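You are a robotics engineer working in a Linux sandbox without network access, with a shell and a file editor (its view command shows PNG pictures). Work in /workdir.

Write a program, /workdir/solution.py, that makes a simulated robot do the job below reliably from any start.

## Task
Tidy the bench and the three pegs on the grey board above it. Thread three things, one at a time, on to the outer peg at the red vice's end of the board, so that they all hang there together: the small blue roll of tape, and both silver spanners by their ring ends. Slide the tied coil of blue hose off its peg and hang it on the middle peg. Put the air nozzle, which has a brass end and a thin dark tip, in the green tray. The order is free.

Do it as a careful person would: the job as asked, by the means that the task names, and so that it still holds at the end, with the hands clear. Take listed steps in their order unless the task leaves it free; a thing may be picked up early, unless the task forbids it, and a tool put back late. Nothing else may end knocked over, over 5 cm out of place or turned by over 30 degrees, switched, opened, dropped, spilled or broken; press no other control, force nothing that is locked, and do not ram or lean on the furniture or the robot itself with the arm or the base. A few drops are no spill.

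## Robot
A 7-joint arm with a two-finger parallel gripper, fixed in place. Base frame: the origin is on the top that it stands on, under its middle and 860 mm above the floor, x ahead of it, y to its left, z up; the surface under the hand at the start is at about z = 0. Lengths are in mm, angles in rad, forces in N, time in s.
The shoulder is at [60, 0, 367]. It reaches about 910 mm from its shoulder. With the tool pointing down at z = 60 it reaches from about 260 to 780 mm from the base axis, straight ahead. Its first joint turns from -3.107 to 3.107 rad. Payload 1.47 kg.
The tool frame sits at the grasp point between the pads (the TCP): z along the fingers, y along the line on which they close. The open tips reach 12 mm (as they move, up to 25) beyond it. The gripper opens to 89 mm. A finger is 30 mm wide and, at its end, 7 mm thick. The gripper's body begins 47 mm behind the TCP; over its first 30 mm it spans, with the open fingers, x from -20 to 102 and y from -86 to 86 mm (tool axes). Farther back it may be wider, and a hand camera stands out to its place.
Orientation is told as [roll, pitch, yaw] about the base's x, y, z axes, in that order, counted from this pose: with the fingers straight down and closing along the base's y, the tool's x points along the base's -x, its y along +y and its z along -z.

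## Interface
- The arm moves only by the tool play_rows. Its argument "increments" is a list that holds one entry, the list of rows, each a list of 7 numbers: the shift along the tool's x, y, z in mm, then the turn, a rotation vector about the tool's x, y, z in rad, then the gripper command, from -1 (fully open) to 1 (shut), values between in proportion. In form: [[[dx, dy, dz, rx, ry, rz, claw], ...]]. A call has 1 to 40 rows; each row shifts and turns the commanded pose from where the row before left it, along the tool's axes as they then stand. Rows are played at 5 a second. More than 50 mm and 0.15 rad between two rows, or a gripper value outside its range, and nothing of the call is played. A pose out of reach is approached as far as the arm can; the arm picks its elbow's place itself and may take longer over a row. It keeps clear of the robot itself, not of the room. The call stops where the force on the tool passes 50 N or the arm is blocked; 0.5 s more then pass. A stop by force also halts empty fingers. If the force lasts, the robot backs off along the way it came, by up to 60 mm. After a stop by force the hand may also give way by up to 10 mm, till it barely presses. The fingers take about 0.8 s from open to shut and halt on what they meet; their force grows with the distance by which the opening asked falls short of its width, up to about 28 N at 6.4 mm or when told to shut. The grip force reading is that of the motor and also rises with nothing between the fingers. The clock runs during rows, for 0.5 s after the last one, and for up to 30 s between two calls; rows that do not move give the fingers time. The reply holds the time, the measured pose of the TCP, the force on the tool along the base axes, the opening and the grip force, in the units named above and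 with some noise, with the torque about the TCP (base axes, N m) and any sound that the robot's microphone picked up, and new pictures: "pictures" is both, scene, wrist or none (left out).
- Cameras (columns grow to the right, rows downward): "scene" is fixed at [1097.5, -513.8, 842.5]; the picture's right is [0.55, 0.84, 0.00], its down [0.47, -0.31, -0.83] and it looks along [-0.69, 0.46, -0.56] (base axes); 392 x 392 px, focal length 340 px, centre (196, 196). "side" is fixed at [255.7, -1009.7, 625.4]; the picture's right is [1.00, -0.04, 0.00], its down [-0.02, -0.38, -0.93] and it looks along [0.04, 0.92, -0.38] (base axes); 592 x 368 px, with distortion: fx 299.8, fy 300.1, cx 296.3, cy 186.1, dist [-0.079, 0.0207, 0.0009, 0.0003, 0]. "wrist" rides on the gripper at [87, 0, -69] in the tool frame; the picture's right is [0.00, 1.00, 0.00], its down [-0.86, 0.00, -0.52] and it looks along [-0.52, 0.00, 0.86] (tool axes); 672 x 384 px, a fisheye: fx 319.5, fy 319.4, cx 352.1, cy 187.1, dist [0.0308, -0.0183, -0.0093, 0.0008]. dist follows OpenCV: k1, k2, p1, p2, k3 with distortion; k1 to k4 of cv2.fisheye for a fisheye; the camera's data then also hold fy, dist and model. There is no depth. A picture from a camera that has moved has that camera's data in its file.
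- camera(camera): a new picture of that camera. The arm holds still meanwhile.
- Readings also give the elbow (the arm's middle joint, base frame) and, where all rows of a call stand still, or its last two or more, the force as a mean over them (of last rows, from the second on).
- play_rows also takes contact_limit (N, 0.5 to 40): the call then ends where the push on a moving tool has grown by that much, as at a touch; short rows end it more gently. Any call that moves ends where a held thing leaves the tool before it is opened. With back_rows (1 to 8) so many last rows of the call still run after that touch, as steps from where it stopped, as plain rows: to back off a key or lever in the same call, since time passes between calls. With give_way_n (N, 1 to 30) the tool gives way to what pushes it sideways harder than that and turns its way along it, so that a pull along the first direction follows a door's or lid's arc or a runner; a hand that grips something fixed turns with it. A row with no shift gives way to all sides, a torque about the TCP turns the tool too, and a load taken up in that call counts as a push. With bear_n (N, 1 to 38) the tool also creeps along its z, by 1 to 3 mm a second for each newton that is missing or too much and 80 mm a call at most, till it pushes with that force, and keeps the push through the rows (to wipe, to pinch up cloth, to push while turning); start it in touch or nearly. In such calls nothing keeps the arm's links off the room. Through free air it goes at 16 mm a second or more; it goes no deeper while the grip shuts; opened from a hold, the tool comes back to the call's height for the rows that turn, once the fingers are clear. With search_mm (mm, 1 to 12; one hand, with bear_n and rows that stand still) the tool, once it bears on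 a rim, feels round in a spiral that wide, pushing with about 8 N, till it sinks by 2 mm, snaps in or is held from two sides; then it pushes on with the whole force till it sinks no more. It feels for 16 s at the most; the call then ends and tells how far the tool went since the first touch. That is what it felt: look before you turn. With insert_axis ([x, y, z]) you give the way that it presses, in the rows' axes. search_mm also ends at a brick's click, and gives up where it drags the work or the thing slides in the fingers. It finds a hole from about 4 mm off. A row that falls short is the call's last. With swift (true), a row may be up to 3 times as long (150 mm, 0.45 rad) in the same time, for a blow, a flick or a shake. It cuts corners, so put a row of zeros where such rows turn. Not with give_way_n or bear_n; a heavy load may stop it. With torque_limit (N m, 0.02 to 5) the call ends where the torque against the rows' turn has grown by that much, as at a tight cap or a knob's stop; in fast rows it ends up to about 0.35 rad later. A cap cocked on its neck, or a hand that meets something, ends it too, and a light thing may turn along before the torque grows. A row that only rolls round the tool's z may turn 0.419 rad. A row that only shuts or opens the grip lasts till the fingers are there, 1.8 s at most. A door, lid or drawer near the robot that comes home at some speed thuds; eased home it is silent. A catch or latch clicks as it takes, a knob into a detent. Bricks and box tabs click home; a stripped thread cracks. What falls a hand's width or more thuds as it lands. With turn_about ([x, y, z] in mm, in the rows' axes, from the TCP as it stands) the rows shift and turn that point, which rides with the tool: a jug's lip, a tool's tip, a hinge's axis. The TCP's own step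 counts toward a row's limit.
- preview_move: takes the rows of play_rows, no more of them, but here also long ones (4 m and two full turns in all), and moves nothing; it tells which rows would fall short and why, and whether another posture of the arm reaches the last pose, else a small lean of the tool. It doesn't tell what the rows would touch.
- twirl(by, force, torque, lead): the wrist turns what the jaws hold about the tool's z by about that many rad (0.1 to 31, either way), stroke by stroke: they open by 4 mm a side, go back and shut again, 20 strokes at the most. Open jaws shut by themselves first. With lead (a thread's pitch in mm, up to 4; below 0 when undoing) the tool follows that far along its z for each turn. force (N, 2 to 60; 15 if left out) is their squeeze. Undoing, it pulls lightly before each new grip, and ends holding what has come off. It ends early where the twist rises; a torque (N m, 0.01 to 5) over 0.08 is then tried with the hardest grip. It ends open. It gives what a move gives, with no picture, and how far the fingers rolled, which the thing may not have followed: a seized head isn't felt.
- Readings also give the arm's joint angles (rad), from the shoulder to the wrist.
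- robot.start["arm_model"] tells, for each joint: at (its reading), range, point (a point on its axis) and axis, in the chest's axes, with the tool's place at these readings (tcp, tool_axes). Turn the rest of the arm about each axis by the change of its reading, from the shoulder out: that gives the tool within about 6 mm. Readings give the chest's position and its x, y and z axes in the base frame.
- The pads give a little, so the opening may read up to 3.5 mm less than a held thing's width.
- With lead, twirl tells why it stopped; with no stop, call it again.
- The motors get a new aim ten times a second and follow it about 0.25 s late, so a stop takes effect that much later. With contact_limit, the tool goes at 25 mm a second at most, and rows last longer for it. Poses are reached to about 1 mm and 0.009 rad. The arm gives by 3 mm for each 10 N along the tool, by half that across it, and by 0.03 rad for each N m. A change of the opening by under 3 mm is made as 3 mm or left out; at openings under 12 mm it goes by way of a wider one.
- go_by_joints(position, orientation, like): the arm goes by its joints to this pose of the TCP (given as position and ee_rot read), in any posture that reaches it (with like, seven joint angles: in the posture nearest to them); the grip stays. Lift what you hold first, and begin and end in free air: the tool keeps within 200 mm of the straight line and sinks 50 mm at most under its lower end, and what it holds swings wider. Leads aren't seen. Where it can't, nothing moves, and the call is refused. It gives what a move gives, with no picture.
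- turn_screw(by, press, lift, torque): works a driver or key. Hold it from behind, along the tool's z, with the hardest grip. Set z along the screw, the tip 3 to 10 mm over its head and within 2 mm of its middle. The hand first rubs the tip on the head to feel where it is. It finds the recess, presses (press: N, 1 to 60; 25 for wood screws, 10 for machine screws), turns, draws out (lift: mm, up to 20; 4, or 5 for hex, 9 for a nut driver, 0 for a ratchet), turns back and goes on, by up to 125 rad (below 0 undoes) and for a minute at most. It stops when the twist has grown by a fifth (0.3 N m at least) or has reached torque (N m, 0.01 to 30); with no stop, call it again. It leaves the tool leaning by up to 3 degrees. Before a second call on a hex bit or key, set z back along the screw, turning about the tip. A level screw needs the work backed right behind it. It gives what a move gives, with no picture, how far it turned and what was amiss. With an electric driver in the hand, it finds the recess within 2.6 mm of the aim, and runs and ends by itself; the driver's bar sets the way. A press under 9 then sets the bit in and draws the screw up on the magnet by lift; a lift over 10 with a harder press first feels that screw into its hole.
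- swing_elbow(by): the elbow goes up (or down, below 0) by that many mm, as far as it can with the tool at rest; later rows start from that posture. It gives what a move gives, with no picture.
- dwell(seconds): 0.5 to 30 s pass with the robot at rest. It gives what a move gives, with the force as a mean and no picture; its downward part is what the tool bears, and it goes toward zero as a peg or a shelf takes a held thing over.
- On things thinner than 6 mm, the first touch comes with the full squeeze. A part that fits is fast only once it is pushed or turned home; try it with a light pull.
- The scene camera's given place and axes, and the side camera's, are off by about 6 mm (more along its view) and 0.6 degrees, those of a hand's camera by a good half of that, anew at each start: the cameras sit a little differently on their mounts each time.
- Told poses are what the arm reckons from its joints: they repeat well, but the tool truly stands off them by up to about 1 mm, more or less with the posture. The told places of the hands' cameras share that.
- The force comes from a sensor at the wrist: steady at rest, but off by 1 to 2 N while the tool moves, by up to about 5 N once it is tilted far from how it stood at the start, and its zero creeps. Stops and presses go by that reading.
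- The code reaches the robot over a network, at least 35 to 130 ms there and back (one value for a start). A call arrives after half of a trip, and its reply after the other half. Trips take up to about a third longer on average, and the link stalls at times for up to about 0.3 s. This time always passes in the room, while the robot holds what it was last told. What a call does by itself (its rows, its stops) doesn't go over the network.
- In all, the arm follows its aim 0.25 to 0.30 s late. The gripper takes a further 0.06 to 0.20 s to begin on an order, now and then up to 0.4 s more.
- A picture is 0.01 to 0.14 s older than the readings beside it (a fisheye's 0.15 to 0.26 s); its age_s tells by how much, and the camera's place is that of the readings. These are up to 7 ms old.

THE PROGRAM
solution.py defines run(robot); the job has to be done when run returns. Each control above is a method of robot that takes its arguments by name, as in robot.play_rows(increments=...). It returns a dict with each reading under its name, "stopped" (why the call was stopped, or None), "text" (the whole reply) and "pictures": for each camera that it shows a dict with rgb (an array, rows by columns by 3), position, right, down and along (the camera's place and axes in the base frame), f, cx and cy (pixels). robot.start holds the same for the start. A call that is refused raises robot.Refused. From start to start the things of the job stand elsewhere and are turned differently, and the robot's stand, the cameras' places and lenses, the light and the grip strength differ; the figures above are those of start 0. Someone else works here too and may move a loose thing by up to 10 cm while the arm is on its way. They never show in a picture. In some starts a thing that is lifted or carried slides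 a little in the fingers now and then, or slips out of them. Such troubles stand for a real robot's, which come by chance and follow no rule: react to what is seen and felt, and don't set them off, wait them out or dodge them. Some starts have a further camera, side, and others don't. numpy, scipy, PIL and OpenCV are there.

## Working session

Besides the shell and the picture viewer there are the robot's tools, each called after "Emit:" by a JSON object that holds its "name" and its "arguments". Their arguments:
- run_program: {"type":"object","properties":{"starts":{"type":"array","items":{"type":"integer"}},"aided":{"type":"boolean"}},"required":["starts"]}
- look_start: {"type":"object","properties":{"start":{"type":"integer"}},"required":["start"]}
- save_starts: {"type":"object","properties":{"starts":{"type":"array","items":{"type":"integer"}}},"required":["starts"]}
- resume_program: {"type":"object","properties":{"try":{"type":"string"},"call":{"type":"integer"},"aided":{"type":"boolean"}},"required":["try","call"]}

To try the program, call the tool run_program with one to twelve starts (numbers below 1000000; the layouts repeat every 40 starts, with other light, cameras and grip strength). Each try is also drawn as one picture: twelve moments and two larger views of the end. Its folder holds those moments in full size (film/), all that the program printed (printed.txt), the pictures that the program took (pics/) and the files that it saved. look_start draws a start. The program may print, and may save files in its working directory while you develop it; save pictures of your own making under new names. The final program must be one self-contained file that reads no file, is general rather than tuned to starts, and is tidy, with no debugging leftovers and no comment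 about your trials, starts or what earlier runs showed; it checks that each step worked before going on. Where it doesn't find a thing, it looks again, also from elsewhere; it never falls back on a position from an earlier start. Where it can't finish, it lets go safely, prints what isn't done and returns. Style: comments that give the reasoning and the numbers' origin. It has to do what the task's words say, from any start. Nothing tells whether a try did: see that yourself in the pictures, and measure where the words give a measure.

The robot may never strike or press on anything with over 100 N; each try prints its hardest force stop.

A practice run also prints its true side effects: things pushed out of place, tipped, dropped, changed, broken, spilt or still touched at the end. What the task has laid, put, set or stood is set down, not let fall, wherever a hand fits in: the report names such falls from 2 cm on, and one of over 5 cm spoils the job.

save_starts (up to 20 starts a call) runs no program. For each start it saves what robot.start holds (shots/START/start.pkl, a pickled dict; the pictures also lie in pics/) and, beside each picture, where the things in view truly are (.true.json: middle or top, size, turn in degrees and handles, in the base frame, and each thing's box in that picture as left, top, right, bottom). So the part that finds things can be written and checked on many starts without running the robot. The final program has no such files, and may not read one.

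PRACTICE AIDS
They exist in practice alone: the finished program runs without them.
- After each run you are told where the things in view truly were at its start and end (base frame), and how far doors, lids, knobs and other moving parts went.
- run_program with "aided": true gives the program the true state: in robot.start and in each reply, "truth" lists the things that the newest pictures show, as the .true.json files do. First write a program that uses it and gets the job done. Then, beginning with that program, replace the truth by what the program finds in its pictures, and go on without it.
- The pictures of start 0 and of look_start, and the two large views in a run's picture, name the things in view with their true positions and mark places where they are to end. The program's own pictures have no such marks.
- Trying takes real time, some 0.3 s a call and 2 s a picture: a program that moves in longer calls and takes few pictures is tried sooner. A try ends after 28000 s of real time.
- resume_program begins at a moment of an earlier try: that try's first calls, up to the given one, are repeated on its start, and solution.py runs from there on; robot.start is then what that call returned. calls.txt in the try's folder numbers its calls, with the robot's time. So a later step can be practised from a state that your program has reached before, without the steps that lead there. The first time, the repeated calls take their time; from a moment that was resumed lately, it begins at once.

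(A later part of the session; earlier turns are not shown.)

```bash
cd /workdir && wc -l src/* && cat src/10_head.py src/20_model.py src/30_arm.py
```

```text
   93 src/10_head.py
  126 src/20_model.py
  184 src/30_arm.py
  123 src/40_view.py
  189 src/50_board.py
  290 src/60_bench.py
  164 src/70_grips.py
  645 src/80_job.py
 1814 total
"""Tidies the bench: moves the hose coil, hangs the spanners and the tape, puts the nozzle in the tray.

Everything is found with the hand's camera. Lengths are in mm, angles in rad unless a name or a
comment says degrees, forces in N. The sizes of things were measured in rectified pictures.
"""
import heapq
import itertools

import cv2
import numpy as np
from scipy import ndimage, optimize
from scipy.spatial.transform import Rotation

UP = np.array([0.0, 0.0, 1.0])
TOOL_AT_ZERO = np.diag([-1.0, 1.0, -1.0])  # the tool's axes where roll, pitch and yaw read zero
DEG = np.pi / 180


class Failed(Exception):
    """A step did not work; its text says what was seen or felt."""


class Missing(Failed):
    """A thing was looked for everywhere and not found."""


# ---------------------------------------------------------------------------------- geometry

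def unit(v):
    v = np.asarray(v, float)
    return v / np.linalg.norm(v, axis=-1, keepdims=True)


def heading(angle):
    return np.array([np.cos(angle), np.sin(angle), 0.0])


def bearing(v):
    return np.arctan2(v[1], v[0])


def turn(vector):
    return Rotation.from_rotvec(vector).as_matrix()


def turn_between(a, b):
    """The rotation vector, in the axes a, that brings a to b."""
    return Rotation.from_matrix(a.T @ b).as_rotvec()


def tool_axes(z, x):
    """The tool's axes (as columns) with the fingers along z and the camera on the side of x."""
    z = unit(z)
    x = unit(x - z * np.dot(x, z))
    return np.column_stack([x, np.cross(z, x), z])


def roll_pitch_yaw(axes):
    """The tool's orientation as the robot takes it; the roll is what remains, so a level tool is no trouble."""
    m = axes @ TOOL_AT_ZERO
    yaw, pitch = bearing(m[:, 0]), np.arctan2(-m[2, 0], np.hypot(m[0, 0], m[1, 0]))
    rest = turn([0, -pitch, 0]) @ turn([0, 0, -yaw]) @ m
    return [float(np.arctan2(rest[2, 1], rest[1, 1])), float(pitch), float(yaw)]


def compose(a, b):
    """The pose b, given in the frame a, in the frame that a is given in; a pose is (position, axes)."""
    return a[0] + a[1] @ b[0], a[1] @ b[1]


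def invert(pose):
    return -pose[1].T @ pose[0], pose[1].T


def moved(pose, shift):
    return pose[0] + shift, pose[1]


def between(a, b, step, angle):
    """Poses from a (left out) to b in a straight line, at most step and angle apart."""
    shift, spin = b[0] - a[0], turn_between(a[1], b[1])
    n = max(1, int(np.ceil(max(np.linalg.norm(shift) / step, np.linalg.norm(spin) / angle))))
    return [(a[0] + shift * k / n, a[1] @ turn(spin * k / n)) for k in range(1, n + 1)]


def through(poses, step, angle):
    return [pose for a, b in zip(poses, poses[1:]) for pose in between(a, b, step, angle)]


def circle(centre, radius, e1, e2, n=48):
    a = np.arange(n)[:, None] * 2 * np.pi / n
    return centre + radius * (np.cos(a) * e1 + np.sin(a) * e2)


# ------------------------------------------------------------------------- the robot's shape

OPEN = 88.8           # the widest opening, as it reads
TRANSIT_Z = 250.0     # the tallest thing on the bench, the gauge's column, ends about 25 mm lower
PLATE = np.array([[-140.0, -120.0, 62.0], [140.0, 220.0, 106.0]])  # the robot's own base plate
MAST = np.array([-110.0, 160.0])  # its own camera mast, with the space that the arm keeps from it


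def tip_reach(opening):
    """How far the fingertips stand beyond the TCP; felt on a flat top at these openings."""
    return float(np.interp(opening, [0, 13, 27, 45, 62, OPEN], [24.4, 25.3, 25.3, 23.6, 20.9, 12.3]))


def hand_spheres(opening):
    """The hand as spheres (x, y, z, radius in the tool frame): fingers, links, body, camera."""
    tip, half = tip_reach(opening), opening / 2
    knuckle_y = np.interp(opening, [0, 44, OPEN], [46, 60, 75])
    knuckle_z = np.interp(opening, [0, 44, OPEN], [-42, -52, -68])
    spheres = [(-42, 0, -92, 19), (-42, 0, -110, 19), (92, 0, -83, 20), (60, 0, -106, 12), (0, 0, -76, 27)]
    for s in (-1, 1):
        for x in (-11, 0, 11):
            spheres += [(x, s * (half + 3.5), tip - 4, 4), (x * 0.8, s * (half + 7), tip - 17, 7),
                        (x * 0.8, s * (half + 7), tip - 32, 7)]
        spheres += [(0, s * (half + 11), tip - 50, 14), (0, s * knuckle_y, knuckle_z, 12),
                    (0, s * (half + 11 + knuckle_y) / 2, (tip - 50 + knuckle_z) / 2, 12),
                    (0, s * 27, -76, 27), (0, s * 16, -118, 35), (15, s * 43, -58, 10), (-15, s * 43, -58, 10)]
    return np.array(spheres, float)


def clear_of_stand(centres, radii):
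    """How far spheres stay from the robot's plate, foot, column and mast."""
    x, y, z = np.moveaxis(centres, -1, 0)
    plate = np.linalg.norm(centres - np.clip(centres, PLATE[0], PLATE[1]), axis=-1)
    foot = np.hypot(np.maximum(np.hypot(x, y) - 100, 0), np.maximum(z - PLATE[0, 2], 0))
    column = np.hypot(np.hypot(x - 60, y), np.maximum(z - 367, 0)) - 48
    from_mast = np.hypot(x - MAST[0], y - MAST[1])
    mast = np.minimum(np.hypot(from_mast, np.maximum(z - 830, 0)) - 48, np.hypot(from_mast, z - 870) - 80)
    return np.minimum.reduce([plate, foot, column, mast]) - radii


class Kinematics:
    """The arm's model; every method takes many postures at once."""

    SHOULDER = slice(0, 4)    # spheres that turn on the column
    UPPER_ARM = slice(0, 10)
    FOREARM = slice(10, 15)
    WRIST = 15                # this sphere and all after it ride with the wrist or the hand
    HAND = 19

    def __init__(self, start):
        model = start["arm_model"]
        chest, origin = np.array(start["chest axes"]).T, np.array(start["chest position"])
        self.at = np.array(model["at"])
        self.axes = unit(np.array(model["axis"]) @ chest.T)
        self.points = np.array(model["point"]) @ chest.T + origin
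        self.tcp = chest @ model["tcp"] + origin
        self.tool = chest @ np.array(model["tool_axes"]).T
        self.shoulder = self.points[1]
        self.low, self.high = np.array(model["range"]).T + [[0.06], [-0.06]]
        self.low[3] = 0.56  # the elbow is straight at 0.40; nearer to that the arm follows rows badly
        self.cross = np.array([np.cross(np.eye(3), axis) for axis in self.axes])

    def forward(self, q):
        """The TCP, the tool's axes, and each joint's axis and a point on it."""
        q = np.atleast_2d(q)
        rotation, shift = np.tile(np.eye(3), (len(q), 1, 1)), np.zeros((len(q), 3))
        axes, points = [], []
        for j, k in enumerate(self.cross):
            axes.append(rotation @ self.axes[j])
            points.append(rotation @ self.points[j] + shift)
            a = (q[:, j] - self.at[j])[:, None, None]
            rotation = rotation @ (np.eye(3) + np.sin(a) * k + (1 - np.cos(a)) * (k @ k))
            shift = points[-1] - rotation @ self.points[j]
        return rotation @ self.tcp + shift, rotation @ self.tool, np.array(axes), np.array(points)

    def inverse(self, pose, q, rounds):
        """Least-norm steps toward the pose, as the arm itself takes them; also tells which arrive."""
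        for _ in range(rounds):
            tcp, tool, axes, points = self.forward(q)
            spin = Rotation.from_matrix(pose[1] @ tool.transpose(0, 2, 1)).as_rotvec()
            error = np.hstack([(pose[0] - tcp) / 300, spin])  # 300 mm weigh as much as 1 rad
            jacobian = np.concatenate([np.cross(axes, tcp - points) / 300, axes], 2).transpose(1, 0, 2)
            damped = jacobian.transpose(0, 2, 1) @ jacobian + 2e-4 * np.eye(6)
            step = (jacobian @ np.linalg.solve(damped, error[..., None]))[..., 0]
            step /= np.maximum(1, 2 * np.abs(step).max(1, keepdims=True))
            q = np.clip(q + step, self.low, self.high)
        return q, np.linalg.norm(error, axis=1) < 3e-3

    def spheres(self, q, hand):
        """Centres and radii of spheres that cover the moving links and the hand."""
        tcp, tool, a, p = self.forward(q)
        shoulder, elbow, wrist = p[1], p[3], p[4]
        knee = wrist - 280 * a[4]
        links = [(shoulder + along * a[2] + aside * a[1], r) for along, aside, r in
                 ((0, 80, 45), (60, 80, 45), (110, 55, 48), (150, 10, 46), (215, 0, 48))]
        links += [(elbow, 48), (elbow - 80 * a[3], 46), ((elbow + knee) / 2 - 80 * a[3], 46),
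                  (knee - 70 * a[3], 46), (knee, 46)]
        links += [(wrist - back * a[4] - aside * a[5], r) for back, aside, r in
                  ((220, 0, 43), (160, 0, 42), (100, 25, 40), (50, 50, 38), (0, 50, 40))]
        links += [(wrist, 42)] + [(tcp - back * tool[:, :, 2], 41) for back in (260, 210, 165)]
        centres = np.concatenate([np.stack([c for c, _ in links], 1),
                                  tcp[:, None] + hand[:, :3] @ tool.transpose(0, 2, 1)], 1)
        return centres, np.concatenate([[r for _, r in links], hand[:, 3]])

    @staticmethod
    def wrist_margin(q):
        """Below zero with the wrist bent far back at the roll where go_by_joints may swap postures and sweep wide."""
        return np.maximum(q[:, 5] + 1.15, np.abs(q[:, 6] - 1.0) - 0.35)

    def clearance(self, q, hand, room):
        """The least gap of each posture to the robot itself and to the room."""
        centres, radii = self.spheres(q, hand)

        def gap(a, b):
            apart = np.linalg.norm(centres[:, a, None] - centres[:, None, b], axis=-1)
            return (apart - radii[a, None] - radii[b]).min((1, 2))

        moving = slice(self.SHOULDER.stop, None)
        return np.minimum.reduce([
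            clear_of_stand(centres[:, moving], radii[moving]).min(1),
            room(centres[:, moving], radii[moving]).min(1),
            gap(slice(self.FOREARM.start + 1, None), self.SHOULDER),
            gap(slice(self.WRIST, None), self.UPPER_ARM),
            gap(slice(self.HAND, None), self.FOREARM) + 10])  # these two are built to pass closely


# ------------------------------------------------------------------------------------ moving

NO_LOAD = np.zeros((0, 4))


class Arm:
    """Moves the robot and remembers its last reading."""

    def __init__(self, robot):
        self.robot = robot
        self.reading = robot.start
        self.model = Kinematics(robot.start)
        self.random = np.random.default_rng(0)
        self.claw = -1.0
        self.load = NO_LOAD   # spheres round what the hand carries
        self.bumps = []       # where the tool was bound for when it met something in what seemed free air

    @property
    def pose(self):
        angles = Rotation.from_euler("xyz", self.reading["ee_rot"])
        return np.array(self.reading["position"], float), angles.as_matrix() @ TOOL_AT_ZERO

    @property
    def joints(self):
        return np.array(self.reading["joint angles"], float)

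    @property
    def opening(self):
        return self.reading["width"]

    @property
    def force(self):
        return np.array(self.reading["force"], float)

    def hand(self):
        return np.vstack([hand_spheres(self.opening), self.load])

    def play(self, rows, **options):
        """Plays the rows; returns why they were stopped, or None."""
        for first in range(0, len(rows), 40):
            self.reading = self.robot.play_rows(increments=[rows[first:first + 40]], **options)
            if self.reading["stopped"]:
                return self.reading["stopped"]
        return None

    def follow(self, poses, step=30.0, angle=0.12, **options):
        """Goes through the poses in straight lines; a row lasts 0.2 s, so step sets the speed."""
        rows, (position, axes) = [], self.pose
        for to, to_axes in through([self.pose] + list(poses), step, angle):
            rows.append([*map(float, axes.T @ (to - position)), *map(float, turn_between(axes, to_axes)), self.claw])
            position, axes = to, to_axes
        return self.play(rows, **options)

    def go(self, poses, **options):
        """As follow, through what should be free air."""
        stopped = self.follow(poses, **options)
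        if stopped:
            raise Failed(stopped)
        if np.linalg.norm(self.pose[0] - poses[-1][0]) > 8:
            raise Failed("the arm fell short of its aim")

    def retrace(self, path, **options):
        """Goes back to the start of a path from wherever on it the tool stands."""
        def off(k):
            a, b = path[k][0], path[k + 1][0]
            share = np.clip((self.pose[0] - a) @ (b - a) / max((b - a) @ (b - a), 1e-6), 0, 1)
            return np.linalg.norm(a + share * (b - a) - self.pose[0])

        self.go(path[min(range(len(path) - 1), key=off)::-1], **options)

    def touch(self, shift, step, limit):
        """Creeps by that shift; True if it met something on the way."""
        return bool(self.follow([moved(self.pose, shift)], step=step, contact_limit=limit))

    def rest(self, **options):
        self.play([[0.0] * 6 + [self.claw]], **options)

    def set_opening(self, opening):
        self.claw = float(np.clip(1 - 2 * opening / OPEN, -1, 1))
        self.rest()
        return self.opening

    def shut(self):
        """Shuts by 5 mm at a time: at full speed, a finger that rode up on something would strike a blow."""
        self.claw = 1.0
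        self.play([[0.0] * 6 + [float(1 - 2 * opening / OPEN)] for opening in np.arange(self.opening - 5, 12, -5)]
                  + [[0.0] * 6 + [self.claw]])
        return self.opening

    def postures(self, poses, room, hand=None, seeds=120):
        """Ways to go through the poses in straight lines, best first.

        Each is (cost, posture at the first pose, posture at the last). They are solved at the last pose, the
        hardest one, and traced back from there.
        """
        model, hand = self.model, self.hand() if hand is None else hand
        q = self.random.uniform(model.low, model.high, (seeds, 7))
        q[:seeds // 4] = np.clip(self.joints + self.random.normal(0, 0.4, (seeds // 4, 7)), model.low, model.high)
        q[0] = self.joints
        q, alive = model.inverse(poses[-1], q, 40)
        q = last = q[alive]
        gap, slack, jerk = np.full(len(q), np.inf), np.full(len(q), np.inf), np.zeros(len(q))
        for pose in [poses[-1]] + through(poses[::-1], 30, 0.12):
            if not len(q):
                return []
            before = q
            q, alive = model.inverse(pose, q, 4)
            gap = np.minimum(gap, model.clearance(q, hand, room))
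            slack = np.minimum(slack, np.minimum(q - model.low, model.high - q).min(1))
            jerk = np.maximum(jerk, np.abs(q - before).max(1))  # large near a singular posture
            alive &= (gap > 0) & (slack > 1e-3)
            q, last, gap, slack, jerk = (x[alive] for x in (q, last, gap, slack, jerk))
        if not len(q):
            return []
        elbow_z = model.forward(q)[3][3][:, 2]
        cost = (0.25 * np.linalg.norm(q - self.joints, axis=1) + np.maximum(0, 40 - gap) / 15
                + 6 * np.maximum(0, 0.25 - slack) + 6 * np.maximum(0, jerk - 0.2) - elbow_z / 200)
        return [(cost[i], q[i], last[i]) for i in np.argsort(cost) if model.wrist_margin(q[[i]]) > 0]

    def route(self, goal, room):
        """Postures that lead to the goal by straight lines in joint space, or None."""
        model, hand, here = self.model, self.hand(), self.joints

        def gaps(q):
            return np.minimum(model.clearance(q, hand, room), 20 + 100 * model.wrist_margin(q))

        ends = gaps(np.array([here, goal]))

        def free(a, b):
            q = np.linspace(a, b, int(np.abs(b - a).max() / 0.05) + 2)
            # 20 mm of gap are asked for, less only while leaving or nearing a tight end.
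            need = np.minimum(20, np.minimum(ends[0] - 3 + 40 * np.abs(q - here).max(1),
                                             ends[1] - 3 + 40 * np.abs(q - goal).max(1)))
            return (gaps(q) > need).all()

        if free(here, goal):
            return [goal]
        vias = here + self.random.uniform(0, 1, (600, 1)) * (goal - here)
        vias += self.random.normal(0, 1, (600, 7)) * self.random.uniform(0.15, 0.9, (600, 1))
        vias = np.clip(vias, model.low, model.high)
        vias = vias[gaps(vias) > 35]
        vias = vias[np.argsort(np.linalg.norm(vias - here, axis=1) + np.linalg.norm(vias - goal, axis=1))]
        leaving, nearing = [], []
        for via in vias[:60]:
            leaves, nears = free(here, via), free(via, goal)
            if leaves and nears:
                return [via, goal]
            leaving += [via] * bool(leaves)
            nearing += [via] * bool(nears)
        for a, b in itertools.product(leaving[:6], nearing[:6]):
            if free(a, b):
                return [a, b, goal]
        return None

    def swing(self, goal):
        """Goes along a straight line in joint space; False if the arm refuses or strays from it.

        Over a long step go_by_joints may choose another posture and sweep wide, so the steps are short.
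        Each takes about a second, so shorter ones still carry a load gently.
        """
        step = 0.2 if len(self.load) else 0.35
        for q in np.linspace(self.joints, goal, int(np.abs(goal - self.joints).max() / step) + 2)[1:]:
            tcp, tool = (x[0] for x in self.model.forward(q)[:2])
            try:
                self.reading = self.robot.go_by_joints(position=tcp.tolist(), orientation=roll_pitch_yaw(tool),
                                                       like=q.tolist())
            except self.robot.Refused:
                return False
            if self.reading["stopped"]:
                if self.opening > 3:  # nothing has slipped out, so something stood in the way
                    self.bumps.append(tcp)
                raise Failed(self.reading["stopped"])
            if np.abs(self.joints - q).max() > 0.4:
                return False
        return True

    def travel(self, postures, room):
        """Goes to the first of these postures that a free route leads to; False if there is none."""
        for _, goal, _ in postures[:24:3]:
            route = self.route(goal, room)
            if route and all(self.swing(q) for q in route):
                return True
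        return False
```

```bash
cd /workdir && cat src/40_view.py src/60_bench.py
```

```text
# ---------------------------------------------------------------------------------- pictures

CAMERA = np.array([87.0, 0.0, -69.0])  # the hand camera's place in the tool frame


def chroma(rgb):
    """Brightness, greenness and blueness as logarithms: shade shifts only the first."""
    r, g, b = np.moveaxis(np.log(rgb + 6.0), -1, 0)  # the 6 keeps the grain of dark parts small
    return g, g - (r + b) / 2, b - r


def balanced(rgb, gains):
    """Takes out a colour cast, which scales sRGB values plus 14; a clipped channel is as bright as any other."""
    true = np.maximum((rgb + 14) * np.float32(gains) - 14, 0)
    return true + ramp(rgb, 215, 245) * (true.max(-1, keepdims=True) - true)


class View:
    """A picture of the hand's fisheye camera, with the tool's pose and opening at that time."""

    def __init__(self, picture, pose, opening, mount, gains):
        self.picture, self.pose, self.opening = picture, pose, opening
        self.rgb = picture["rgb"].astype(np.float32)
        self.focal = np.array([picture["f"], picture["fy"]])
        self.centre = np.array([picture["cx"], picture["cy"]])
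        self.light, self.green, self.blue = chroma(cv2.GaussianBlur(balanced(self.rgb, gains), (0, 0), 0.7))
        self.remount(mount)

    def remount(self, mount):
        """Corrects the told place of the camera by a shift and a turn in the tool's axes."""
        u, _, v = np.linalg.svd(np.array([self.picture[k] for k in ("right", "down", "along")]))
        self.position = self.picture["position"] + self.pose[1] @ mount[:3]
        self.axes = u @ v @ turn(self.pose[1] @ mount[3:]).T

    def stretch(self, angle):
        k, a = self.picture["dist"], angle * angle
        return 1 + a * (k[0] + a * (k[1] + a * (k[2] + a * k[3])))

    def project(self, points):
        q = (points - self.position) @ self.axes.T
        radius = np.hypot(q[..., 0], q[..., 1]) + 1e-9
        angle = np.minimum(np.arctan2(radius, q[..., 2]), 1.35)  # beyond the lens's circle anyway
        return self.centre + self.focal * q[..., :2] * (angle * self.stretch(angle) / radius)[..., None]

    def rays(self, pixels):
        xy = (np.asarray(pixels, float) - self.centre) / self.focal
        angle = radius = np.linalg.norm(xy, axis=-1, keepdims=True) + 1e-9
        for _ in range(6):
            angle = radius / self.stretch(np.minimum(angle, 1.35))
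        return np.concatenate([np.sin(angle) * xy / radius, np.cos(angle)], -1) @ self.axes

    def on_plane(self, pixels, point, normal):
        rays = self.rays(pixels)
        return self.position + rays * (np.dot(point - self.position, normal) / (rays @ normal))[..., None]

    def sample(self, image, points):
        """The values of an image of this view's size where the points show; zero outside it."""
        pixels = self.project(points).astype(np.float32)
        values = cv2.remap(image, pixels.reshape(-1, *pixels.shape[-2:]), None, cv2.INTER_LINEAR)
        return values.reshape(pixels.shape[:-1] + image.shape[2:])

    def of_tool(self, points):
        return self.pose[0] + points @ self.pose[1].T

    def scale(self, point):
        """Pixels to a mm at that point."""
        return self.focal[0] / np.linalg.norm(point - self.position)

    def shows(self):
        """1 where the picture shows the room, 0 on the hand and outside the lens's circle."""
        mask = np.zeros(self.light.shape, np.uint8)
        cv2.circle(mask, tuple(int(c) for c in self.centre), int(1.06 * self.focal[0]), 1, -1)
        for *centre, radius in hand_spheres(self.opening):
            if centre[0] < 30:  # the camera does not see itself; 4 mm are added for its unknown mount
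                point = self.of_tool(np.array(centre))
                cv2.circle(mask, tuple(int(c) for c in self.project(point)), int((radius + 4) * self.scale(point)), 0, -1)
        return mask.astype(np.float32)


def white_balance(picture, pose, opening):
    """The gains that make the fingers' pads the neutral grey that they are."""
    view = View(picture, pose, opening, np.zeros(6), np.ones(3))
    pads = view.of_tool(np.array([[x, side * opening / 2, z] for x in range(-9, 10, 2)
                                  for side in (-1, 1) for z in range(-24, 5, 2)]))
    colours = view.sample(cv2.GaussianBlur(view.rgb, (0, 0), 0.7), pads) + 14
    return np.median(colours[:, 1:2] / colours, 0)


class Eye:
    """Takes the hand camera's pictures and keeps what is known of its mount and colours."""

    def __init__(self, arm):
        self.arm, self.mount = arm, np.zeros(6)
        self.gains = white_balance(arm.reading["pictures"]["wrist"], arm.pose, arm.opening)

    def last(self):
        return View(self.arm.reading["pictures"]["wrist"], self.arm.pose, self.arm.opening, self.mount, self.gains)

    def look(self):
        self.arm.rest(pictures="wrist")  # a picture is up to 0.26 s old, so the arm first comes to rest
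        return self.last()


def camera_pose(place, azimuth, pitch):
    """The tool's pose with its camera at that place, uppermost, and the fingers that far below level."""
    axes = turn(UP * azimuth) @ turn([0, pitch, 0]) @ tool_axes(heading(0), UP)
    return place - axes @ CAMERA, axes


def ramp(values, zero, one):
    return np.clip((values - zero) / (one - zero), 0, 1).astype(np.float32)


def peak(scores):
    """The highest score and its place (column, row), refined by a parabola in each direction."""
    row, column = np.unravel_index(np.argmax(scores), scores.shape)
    place = []
    for line, i in ((scores[row], column), (scores[:, column], row)):
        a, b, c = line[i - 1:i + 2] if 0 < i < len(line) - 1 else (0, 1, 0)
        place.append(i + 0.5 * (a - c) / min(a - 2 * b + c, -1e-9))
    return float(scores[row, column]), np.array(place)


# ------------------------------------------------------------- finding the things on the bench

BENCH_HUE = (0.155, 0.08)  # the greenness and blueness of the bench's mat
RING_X = 74.4              # from a spanner's middle to the middle of its ring
RING_RADII = (7.3, 10.5)
TAPE_RADII = (16.0, 20.0, 31.0)  # its bore, its card core, its outside


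def material(view, name):
    """How much each pixel looks like that material, from 0 to 1; the limits lie between the things' hues."""
    green, blue = view.green - BENCH_HUE[0], view.blue - BENCH_HUE[1]
    if name.startswith("not "):
        return 1 - material(view, name[4:])
    if name == "backdrop":  # bright things bleed their hue a pixel into the bench
        return cv2.dilate(material(view, "green"), np.ones((3, 3)))
    if name == "bare":
        return material(view, "green") * ramp(green, 0.14, 0.08)
    return {"green": lambda: ramp(green, -0.09, -0.04) * ramp(np.abs(blue), 0.25, 0.12),
            "tray": lambda: ramp(green, 0.04, 0.12) * ramp(np.abs(blue), 0.35, 0.2),
            "grey": lambda: ramp(green, -0.04, -0.11) * ramp(np.abs(blue + 0.1), 0.4, 0.25),
            "blue": lambda: ramp(blue, 0.2, 0.4),
            "brass": lambda: ramp(blue, -0.25, -0.5) * ramp(green, -0.45, -0.3),
            "red": lambda: ramp(green, -0.45, -0.6) * ramp(blue, -0.5, -0.8)}[name]()


def bar(x, y, start, end, half_width):
    """The distance from a bar along x, below zero inside it; the outlines below are such distances."""
    return np.maximum(np.maximum(start - x, x - end), np.abs(y) - half_width)


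def annulus(x, y, inner, outer):
    return np.abs(np.hypot(x, y) - (inner + outer) / 2) - (outer - inner) / 2


def spanner_outline(x, y):
    head = np.maximum(np.hypot(x + 73.5, y) - 14.5, -bar(x, y, -100, -70, 6.5))
    return np.minimum.reduce([annulus(x - RING_X, y, *RING_RADII), head, bar(x, y, -66, 66, 6.3 - x / 55)])


def tape_outline(x, y):
    return np.hypot(x, y) - TAPE_RADII[2]


def nozzle_outline(x, y):
    return np.minimum.reduce([bar(x, y, 38, 50, 8), bar(x, y, -27, 40, 6), bar(x, y, -51, 0, 2)])


def tray_outline(x, y):
    return bar(x, y, -55, 55, 50)


def round_about(outline, near, far, side=0):
    """A band along an outline; with a side, only on its left (1) or right (-1)."""
    return lambda x, y: np.maximum.reduce([near - outline(x, y), outline(x, y) - far, -side * y - 9 * (side == 0)])


class Shape:
    """A kind of thing as it lies: x runs along it, toward a spanner's ring or the nozzle's brass end.

    Each part is (material, outline, heights); it looks the same again after a turn by period.
    """

    def __init__(self, name, outline, radius, thickness, period, parts):
        self.name, self.outline, self.radius, self.thickness = name, outline, radius, thickness
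        self.period, self.parts = period, parts

    def spheres(self):
        """Spheres that cover it, in its own frame."""
        size = max(self.thickness / 2, 7)
        x, y = np.mgrid[-self.radius:self.radius + 1:size, -2 * size:2.1 * size:size].reshape(2, -1)
        return np.array([(u, v, self.thickness / 2, size) for u, v in zip(x, y) if self.outline(u, v) < 0])


SPANNER = Shape("spanner", spanner_outline, 98, 9, 2 * np.pi, [
    ("grey", lambda x, y: spanner_outline(x, y) + 20 * (np.abs(x) > 58), [6]),
    ("grey", lambda x, y: spanner_outline(x, y) + 20 * (np.abs(x) < 45), [6]),
    ("backdrop", round_about(spanner_outline, 1.5, 8, 1), [6]),
    ("backdrop", round_about(spanner_outline, 1.5, 8, -1), [6])])
TAPE = Shape("tape", tape_outline, 48, 19, 0, [
    ("blue", lambda x, y: annulus(x, y, *TAPE_RADII[1:]), [19]),
    ("not blue", lambda x, y: annulus(x, y, 10, TAPE_RADII[1]), [19]),
    ("not blue", round_about(tape_outline, 3, 12), [0, 19])])
NOZZLE = Shape("nozzle", nozzle_outline, 62, 16, 2 * np.pi, [
    ("brass", lambda x, y: bar(x, y, 13, 50, 6), [9]), ("grey", lambda x, y: bar(x, y, -27, 11, 3), [8]),
    ("backdrop", round_about(nozzle_outline, 2, 9), [8])])
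TRAY = Shape("tray", tray_outline, 86, 30, np.pi, [
    ("tray", round_about(tray_outline, -12, 0), [2, 30]), ("not tray", round_about(tray_outline, 0, 10), [2, 30])])


def lying(position, yaw):
    """The frame of a thing that lies on the bench."""
    return np.array([position[0], position[1], 0.0]), turn(UP * yaw)


def placed(frame, points):
    return frame[0] + np.asarray(points) @ frame[1].T


def in_sight(view, points):
    """1 where the points are in the picture and hidden neither by the hand nor by the robot's plate."""
    seen = view.sample(view.shows(), points)
    for z in PLATE[:, 2]:
        share = (z - points[..., 2:]) / (view.position[2] - points[..., 2:] + 1e-6)
        xy = (points + (view.position - points) * share)[..., :2]
        seen[(xy > PLATE[0, :2]).all(-1) & (xy < PLATE[1, :2]).all(-1) & (np.abs(share[..., 0] - 0.5) < 0.5)] = 0
    return seen


def shape_scores(view, shape, frame, reach, pitch, angles):
    """How well the shape fits, by angle, y and x about that frame: the product of its parts' fits."""
    half = int(shape.radius / pitch)
    steps = np.arange(-half - int(reach / pitch), half + int(reach / pitch) + 1) * pitch
    grid = frame[0] + steps[:, None, None] * frame[1][:, 1] + steps[:, None] * frame[1][:, 0]
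    x, y = np.meshgrid(*[np.arange(-half, half + 1) * pitch] * 2)
    scores = 1
    for name, outline, heights in shape.parts:
        planes = np.array([grid + z * frame[1][:, 2] for z in heights])
        seen, image = in_sight(view, planes).min(0), view.sample(material(view, name), planes)
        # A tall thing stands only where it shows both at its foot and at its top.
        image = seen * (image.max(0) if name.startswith("not ") else image.min(0))
        fits = []
        for cos, sin in zip(np.cos(angles), np.sin(angles)):
            mask = ramp(outline(x * cos + y * sin, y * cos - x * sin), pitch / 2, -pitch / 2)
            match, shown = (cv2.matchTemplate(i, mask / mask.sum(), cv2.TM_CCORR) for i in (image, seen))
            fits.append((match + 0.1 * (1 - shown)) / (shown + 0.2 * (1 - shown)))  # a hidden part counts half
        scores = scores * np.array(fits)
    return scores


def refine(view, shape, frame, reach=10):
    """The shape's score and frame, found within that reach and 8 degrees of the given one."""
    angles = np.arange(-8, 9, 2) * DEG if shape.period else np.zeros(1)
    scores = shape_scores(view, shape, frame, reach, 1.0, angles)
    _, (k, _) = peak(scores.max((1, 2))[None])
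    score, place = peak(scores[int(round(k))])
    angle = np.interp(k, np.arange(len(angles)), angles)
    return score, (frame[0] + frame[1][:, :2] @ (place - reach), frame[1] @ turn(UP * angle))


def find_lying(view, shape, near=None, reach=520):
    """The things of that shape on the bench as (score, frame), best first."""
    origin = lying(view.position if near is None else near, 0)
    angles = np.arange(0, shape.period + 1e-3, 6 * DEG)
    scores = shape_scores(view, shape, origin, reach, 3.0, angles)
    best, found = scores.max(0), []
    places = np.argwhere((best > 0.25) & (best == ndimage.maximum_filter(best, 21)))
    for row, column in sorted(places, key=lambda place: -best[tuple(place)])[:4]:
        position = origin[0][:2] + 3.0 * (np.array([column, row]) - len(best) // 2)
        angle = angles[scores[:, row, column].argmax()]
        fits = [refine(view, shape, lying(position, angle + half)) for half in (0, np.pi)[:1 + (shape is SPANNER)]]
        # A bright ring swells in the picture and may pass for the open end, unless that is in sight as well.
        found.append(max(fits, key=lambda f: f[0] + 0.09 * in_sight(view, placed(f[1], [[RING_X, 0, 6]]))[0]))
    return sorted([f for f in found if f[0] > 0.3], key=lambda f: -f[0])


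def overlap(shape, frame, point):
    """Whether a thing seen at that point would have to be the one that lies in that frame."""
    x, y, _ = (point - frame[0]) @ frame[1]
    return np.hypot(x, y) < 28 or shape.outline(x, y) < 10


def displacement(shape, was, now):
    """The least move, in the base frame, that brings a lying thing from one frame to the other."""
    angle = bearing(now[1][:, 0]) - bearing(was[1][:, 0])
    angle = (angle + shape.period / 2) % shape.period - shape.period / 2 if shape.period else 0.0
    return now[0] - turn(UP * angle) @ was[0], turn(UP * angle)


def fit_ring(view, held):
    """The frame of a held spanner in the tool's, from the edges of its ring; and a score of up to 1.

    Between the pads it can slide along itself and pivot; the small shift aside takes up the camera's error.
    """
    image = cv2.GaussianBlur(np.log(view.rgb + 12), (0, 0), 0.8)
    angles = np.arange(0, 360, 7.5) * DEG
    radial = np.array([heading(a) for a in angles])
    camera = compose(invert(compose(view.pose, held)), (view.position, view.axes))[0] - [RING_X, 0, 0]
    facing, free, top = radial @ camera > 9, np.cos(angles) > -0.75, UP * SPANNER.thickness
    # The rim of the hole, its far rim where the wall inside shows, and the outline but for the shank.
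    normals = np.vstack([radial, radial[radial @ camera < -9], radial[free]])
    edges = np.vstack([RING_RADII[0] * radial + top, RING_RADII[0] * radial[radial @ camera < -9],
                       (RING_RADII[1] * radial + top * ~facing[:, None])[free]]) + [RING_X, 0, 0]
    pinch, best = np.array([0, 0, tip_reach(12) - 3]), np.zeros(3)
    for spans, steps in (((16, 4, 12), (0.8, 0.8, 4)), ((2.4, 0.8, 4), (0.2, 0.2, 1))):
        slides, asides, pivots = (b + np.arange(-span, span + 0.01, step) for b, span, step in zip(best, spans, steps))
        shifts = np.array([[slide, aside, 0] for slide in slides for aside in asides])
        results = []
        for pivot in pivots:
            spin = turn([0, pivot * DEG, 0])
            frame = compose((pinch - spin @ pinch, spin), held)
            origin, axes = compose(view.pose, frame)
            outer, inner = (view.sample(image, origin + (shifts[:, None] + edges + side * normals) @ axes.T)
                            for side in (0.45, -0.45))
            scores = np.tanh(np.linalg.norm(outer - inner, axis=-1) / 0.3).mean(1) - 0.003 * abs(pivot)
            k = np.argmax(scores)
            results.append((scores[k], [*shifts[k, :2], pivot], compose(frame, (shifts[k], np.eye(3)))))
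        score, best, frame = max(results, key=lambda result: result[0])
    return score, frame


def spanners_hanging(view, bend, into):
    """How many spanners hang on a peg, in a view from some 40 degrees aside.

    They mirror the room, so only their sharp upright edges tell: those of one span up to 14 mm, of two 19 or more.
    """
    middle = bend + into * ROD_LENGTH / 2
    steps, drops = np.arange(-42.0, 42, 0.5), np.arange(58.0, 112, 1.5)  # below where the tape ends
    points = middle + steps[:, None] * unit(np.cross(middle - view.position, UP)) - drops[:, None, None] * UP
    image = ndimage.uniform_filter1d(view.sample(cv2.GaussianBlur(np.log(view.rgb + 12), (0, 0), 0.7), points), 5, 0)
    shown = view.sample(view.shows(), points)[:, 3:]
    sharp = (np.linalg.norm(image[:, 3:] - image[:, :-3], axis=-1) * shown).sum(0) > 0.14 * np.maximum(shown.sum(0), 12)
    return 0 if not sharp.any() else 1 if np.ptp(steps[3:][sharp]) < 16.5 else 2


def tape_hanging(view, bend, into):
    """1 if the tape's blue face shows on a peg, else 0; spanners before it hide up to half of it."""
    middle = bend - UP * (TAPE_RADII[0] - ROD_RADIUS)
    face = circle(middle, np.mean(TAPE_RADII[1:]), np.cross(into, UP), UP)
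    points = face + np.arange(-10.0, ROD_LENGTH, 3)[:, None, None] * into
    return int(view.sample(material(view, "blue"), points).mean(1).max() > 0.35)


class Bench:
    """What may stand on the bench: the space through which no view has yet shown bare mat."""

    CELL, LAYER, REACH = 8.0, 15.0, 960.0

    def __init__(self):
        steps, heights = np.arange(-self.REACH, self.REACH, self.CELL), np.arange(3.0, TRANSIT_Z + 60, self.LAYER)
        self.points = np.stack(np.meshgrid(steps, steps, heights, indexing="ij"), -1)
        self.ground = self.points[:, :, 0]
        self.solid = self.points[..., 2] < TRANSIT_Z - 10
        self.bare = np.zeros(self.ground.shape[:2], bool)  # as the newest view of each place showed it
        self.vice = (5000.0, None)  # the largest red patch so far: its area in square mm, and its middle

    def add(self, view):
        patches = ndimage.label(view.sample(material(view, "red"), self.points[:, :, 3]) > 0.5)[0]
        largest = patches == 1 + np.argmax(np.bincount(patches.ravel(), minlength=2)[1:])
        if largest.sum() * self.CELL ** 2 > self.vice[0]:
            self.vice = (largest.sum() * self.CELL ** 2, self.ground[largest].mean(0))
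        bare = material(view, "bare") * view.shows()
        if bare.max() > 0.8:  # the gauge's column has the mat's hue, but is darker
            bare = cv2.erode(bare * (view.light > np.median(view.light[bare > 0.8]) - 0.4), np.ones((3, 3)))
        points = self.points[self.solid]
        pixels = np.round(view.project(points)).astype(int)
        inside = ((pixels >= 0) & (pixels < bare.shape[::-1])).all(1) & (points[:, 2] < view.position[2])
        self.solid[self.solid] = ~inside | (bare[tuple((pixels * inside[:, None]).T[::-1])] < 0.8)
        seen = in_sight(view, self.ground) > 0.9
        self.bare[seen] = view.sample(material(view, "bare"), self.ground)[seen] > 0.6

    def top(self):
        """The cells of the bench's top: the hull of the largest bare patch, as the floor has green specks."""
        patches = ndimage.label(ndimage.binary_opening(~self.solid[:, :, 0], np.ones((5, 5))))[0]
        cells = np.argwhere(patches == 1 + np.argmax(np.bincount(patches.ravel(), minlength=2)[1:]))
        top = np.zeros(patches.shape, np.uint8)
        if len(cells):
            cv2.fillConvexPoly(top, cv2.convexHull(cells[:, ::-1].astype(np.int32)), 1)
        return ndimage.binary_erosion(top, iterations=3)

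    def on_top(self, points):
        cells = np.round((points - self.points[0, 0, 0])[:, :2] / self.CELL).astype(int)
        return self.top()[tuple(np.clip(cells, 0, len(self.bare) - 1).T)]

    def under_plate(self):
        xy = self.ground[..., :2]
        return ((xy > PLATE[0, :2] - 25) & (xy < PLATE[1, :2] + 25)).all(-1)

    def clutter(self, known):
        """A function that gives the gaps of spheres to all that may stand there.

        Known things are (shape, frame, the height to which it counts).
        """
        solid = self.solid & (self.top() & self.solid[:, :, 0] & ~self.under_plate())[..., None]
        for shape, frame, height in known:
            near = shape.outline(*np.moveaxis((self.ground - frame[0]) @ frame[1][:, :2], -1, 0)) < 14
            solid[near] &= self.points[0, 0, :, 2] < height
        # Space that was only ever seen against the floor floats; real things rise from the top.
        solid = ndimage.binary_propagation(solid & (self.points[..., 2] < self.LAYER), np.ones((3, 3, 3)), solid)
        solid = np.flip(np.logical_or.accumulate(np.flip(solid, 2), 2), 2)
        size = np.array([self.CELL, self.CELL, self.LAYER])
        solid[0, 0, 0] = True  # the distances need something to be counted from
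        distance = ndimage.distance_transform_edt(~solid, size) - ndimage.distance_transform_edt(solid, size)
        return lambda centres, radii: ndimage.map_coordinates(
            distance, np.moveaxis((centres - self.points[0, 0, 0]) / size, -1, 0), order=1, mode="nearest") - radii

    def free_places(self, radius):
        """Points of the bench with that much bare mat all round, or the roomiest that there are."""
        room = ndimage.distance_transform_edt(self.bare & self.top() & ~self.under_plate(), self.CELL)[::4, ::4]
        return self.ground[::4, ::4][room >= min(radius, 0.8 * room.max())]
```

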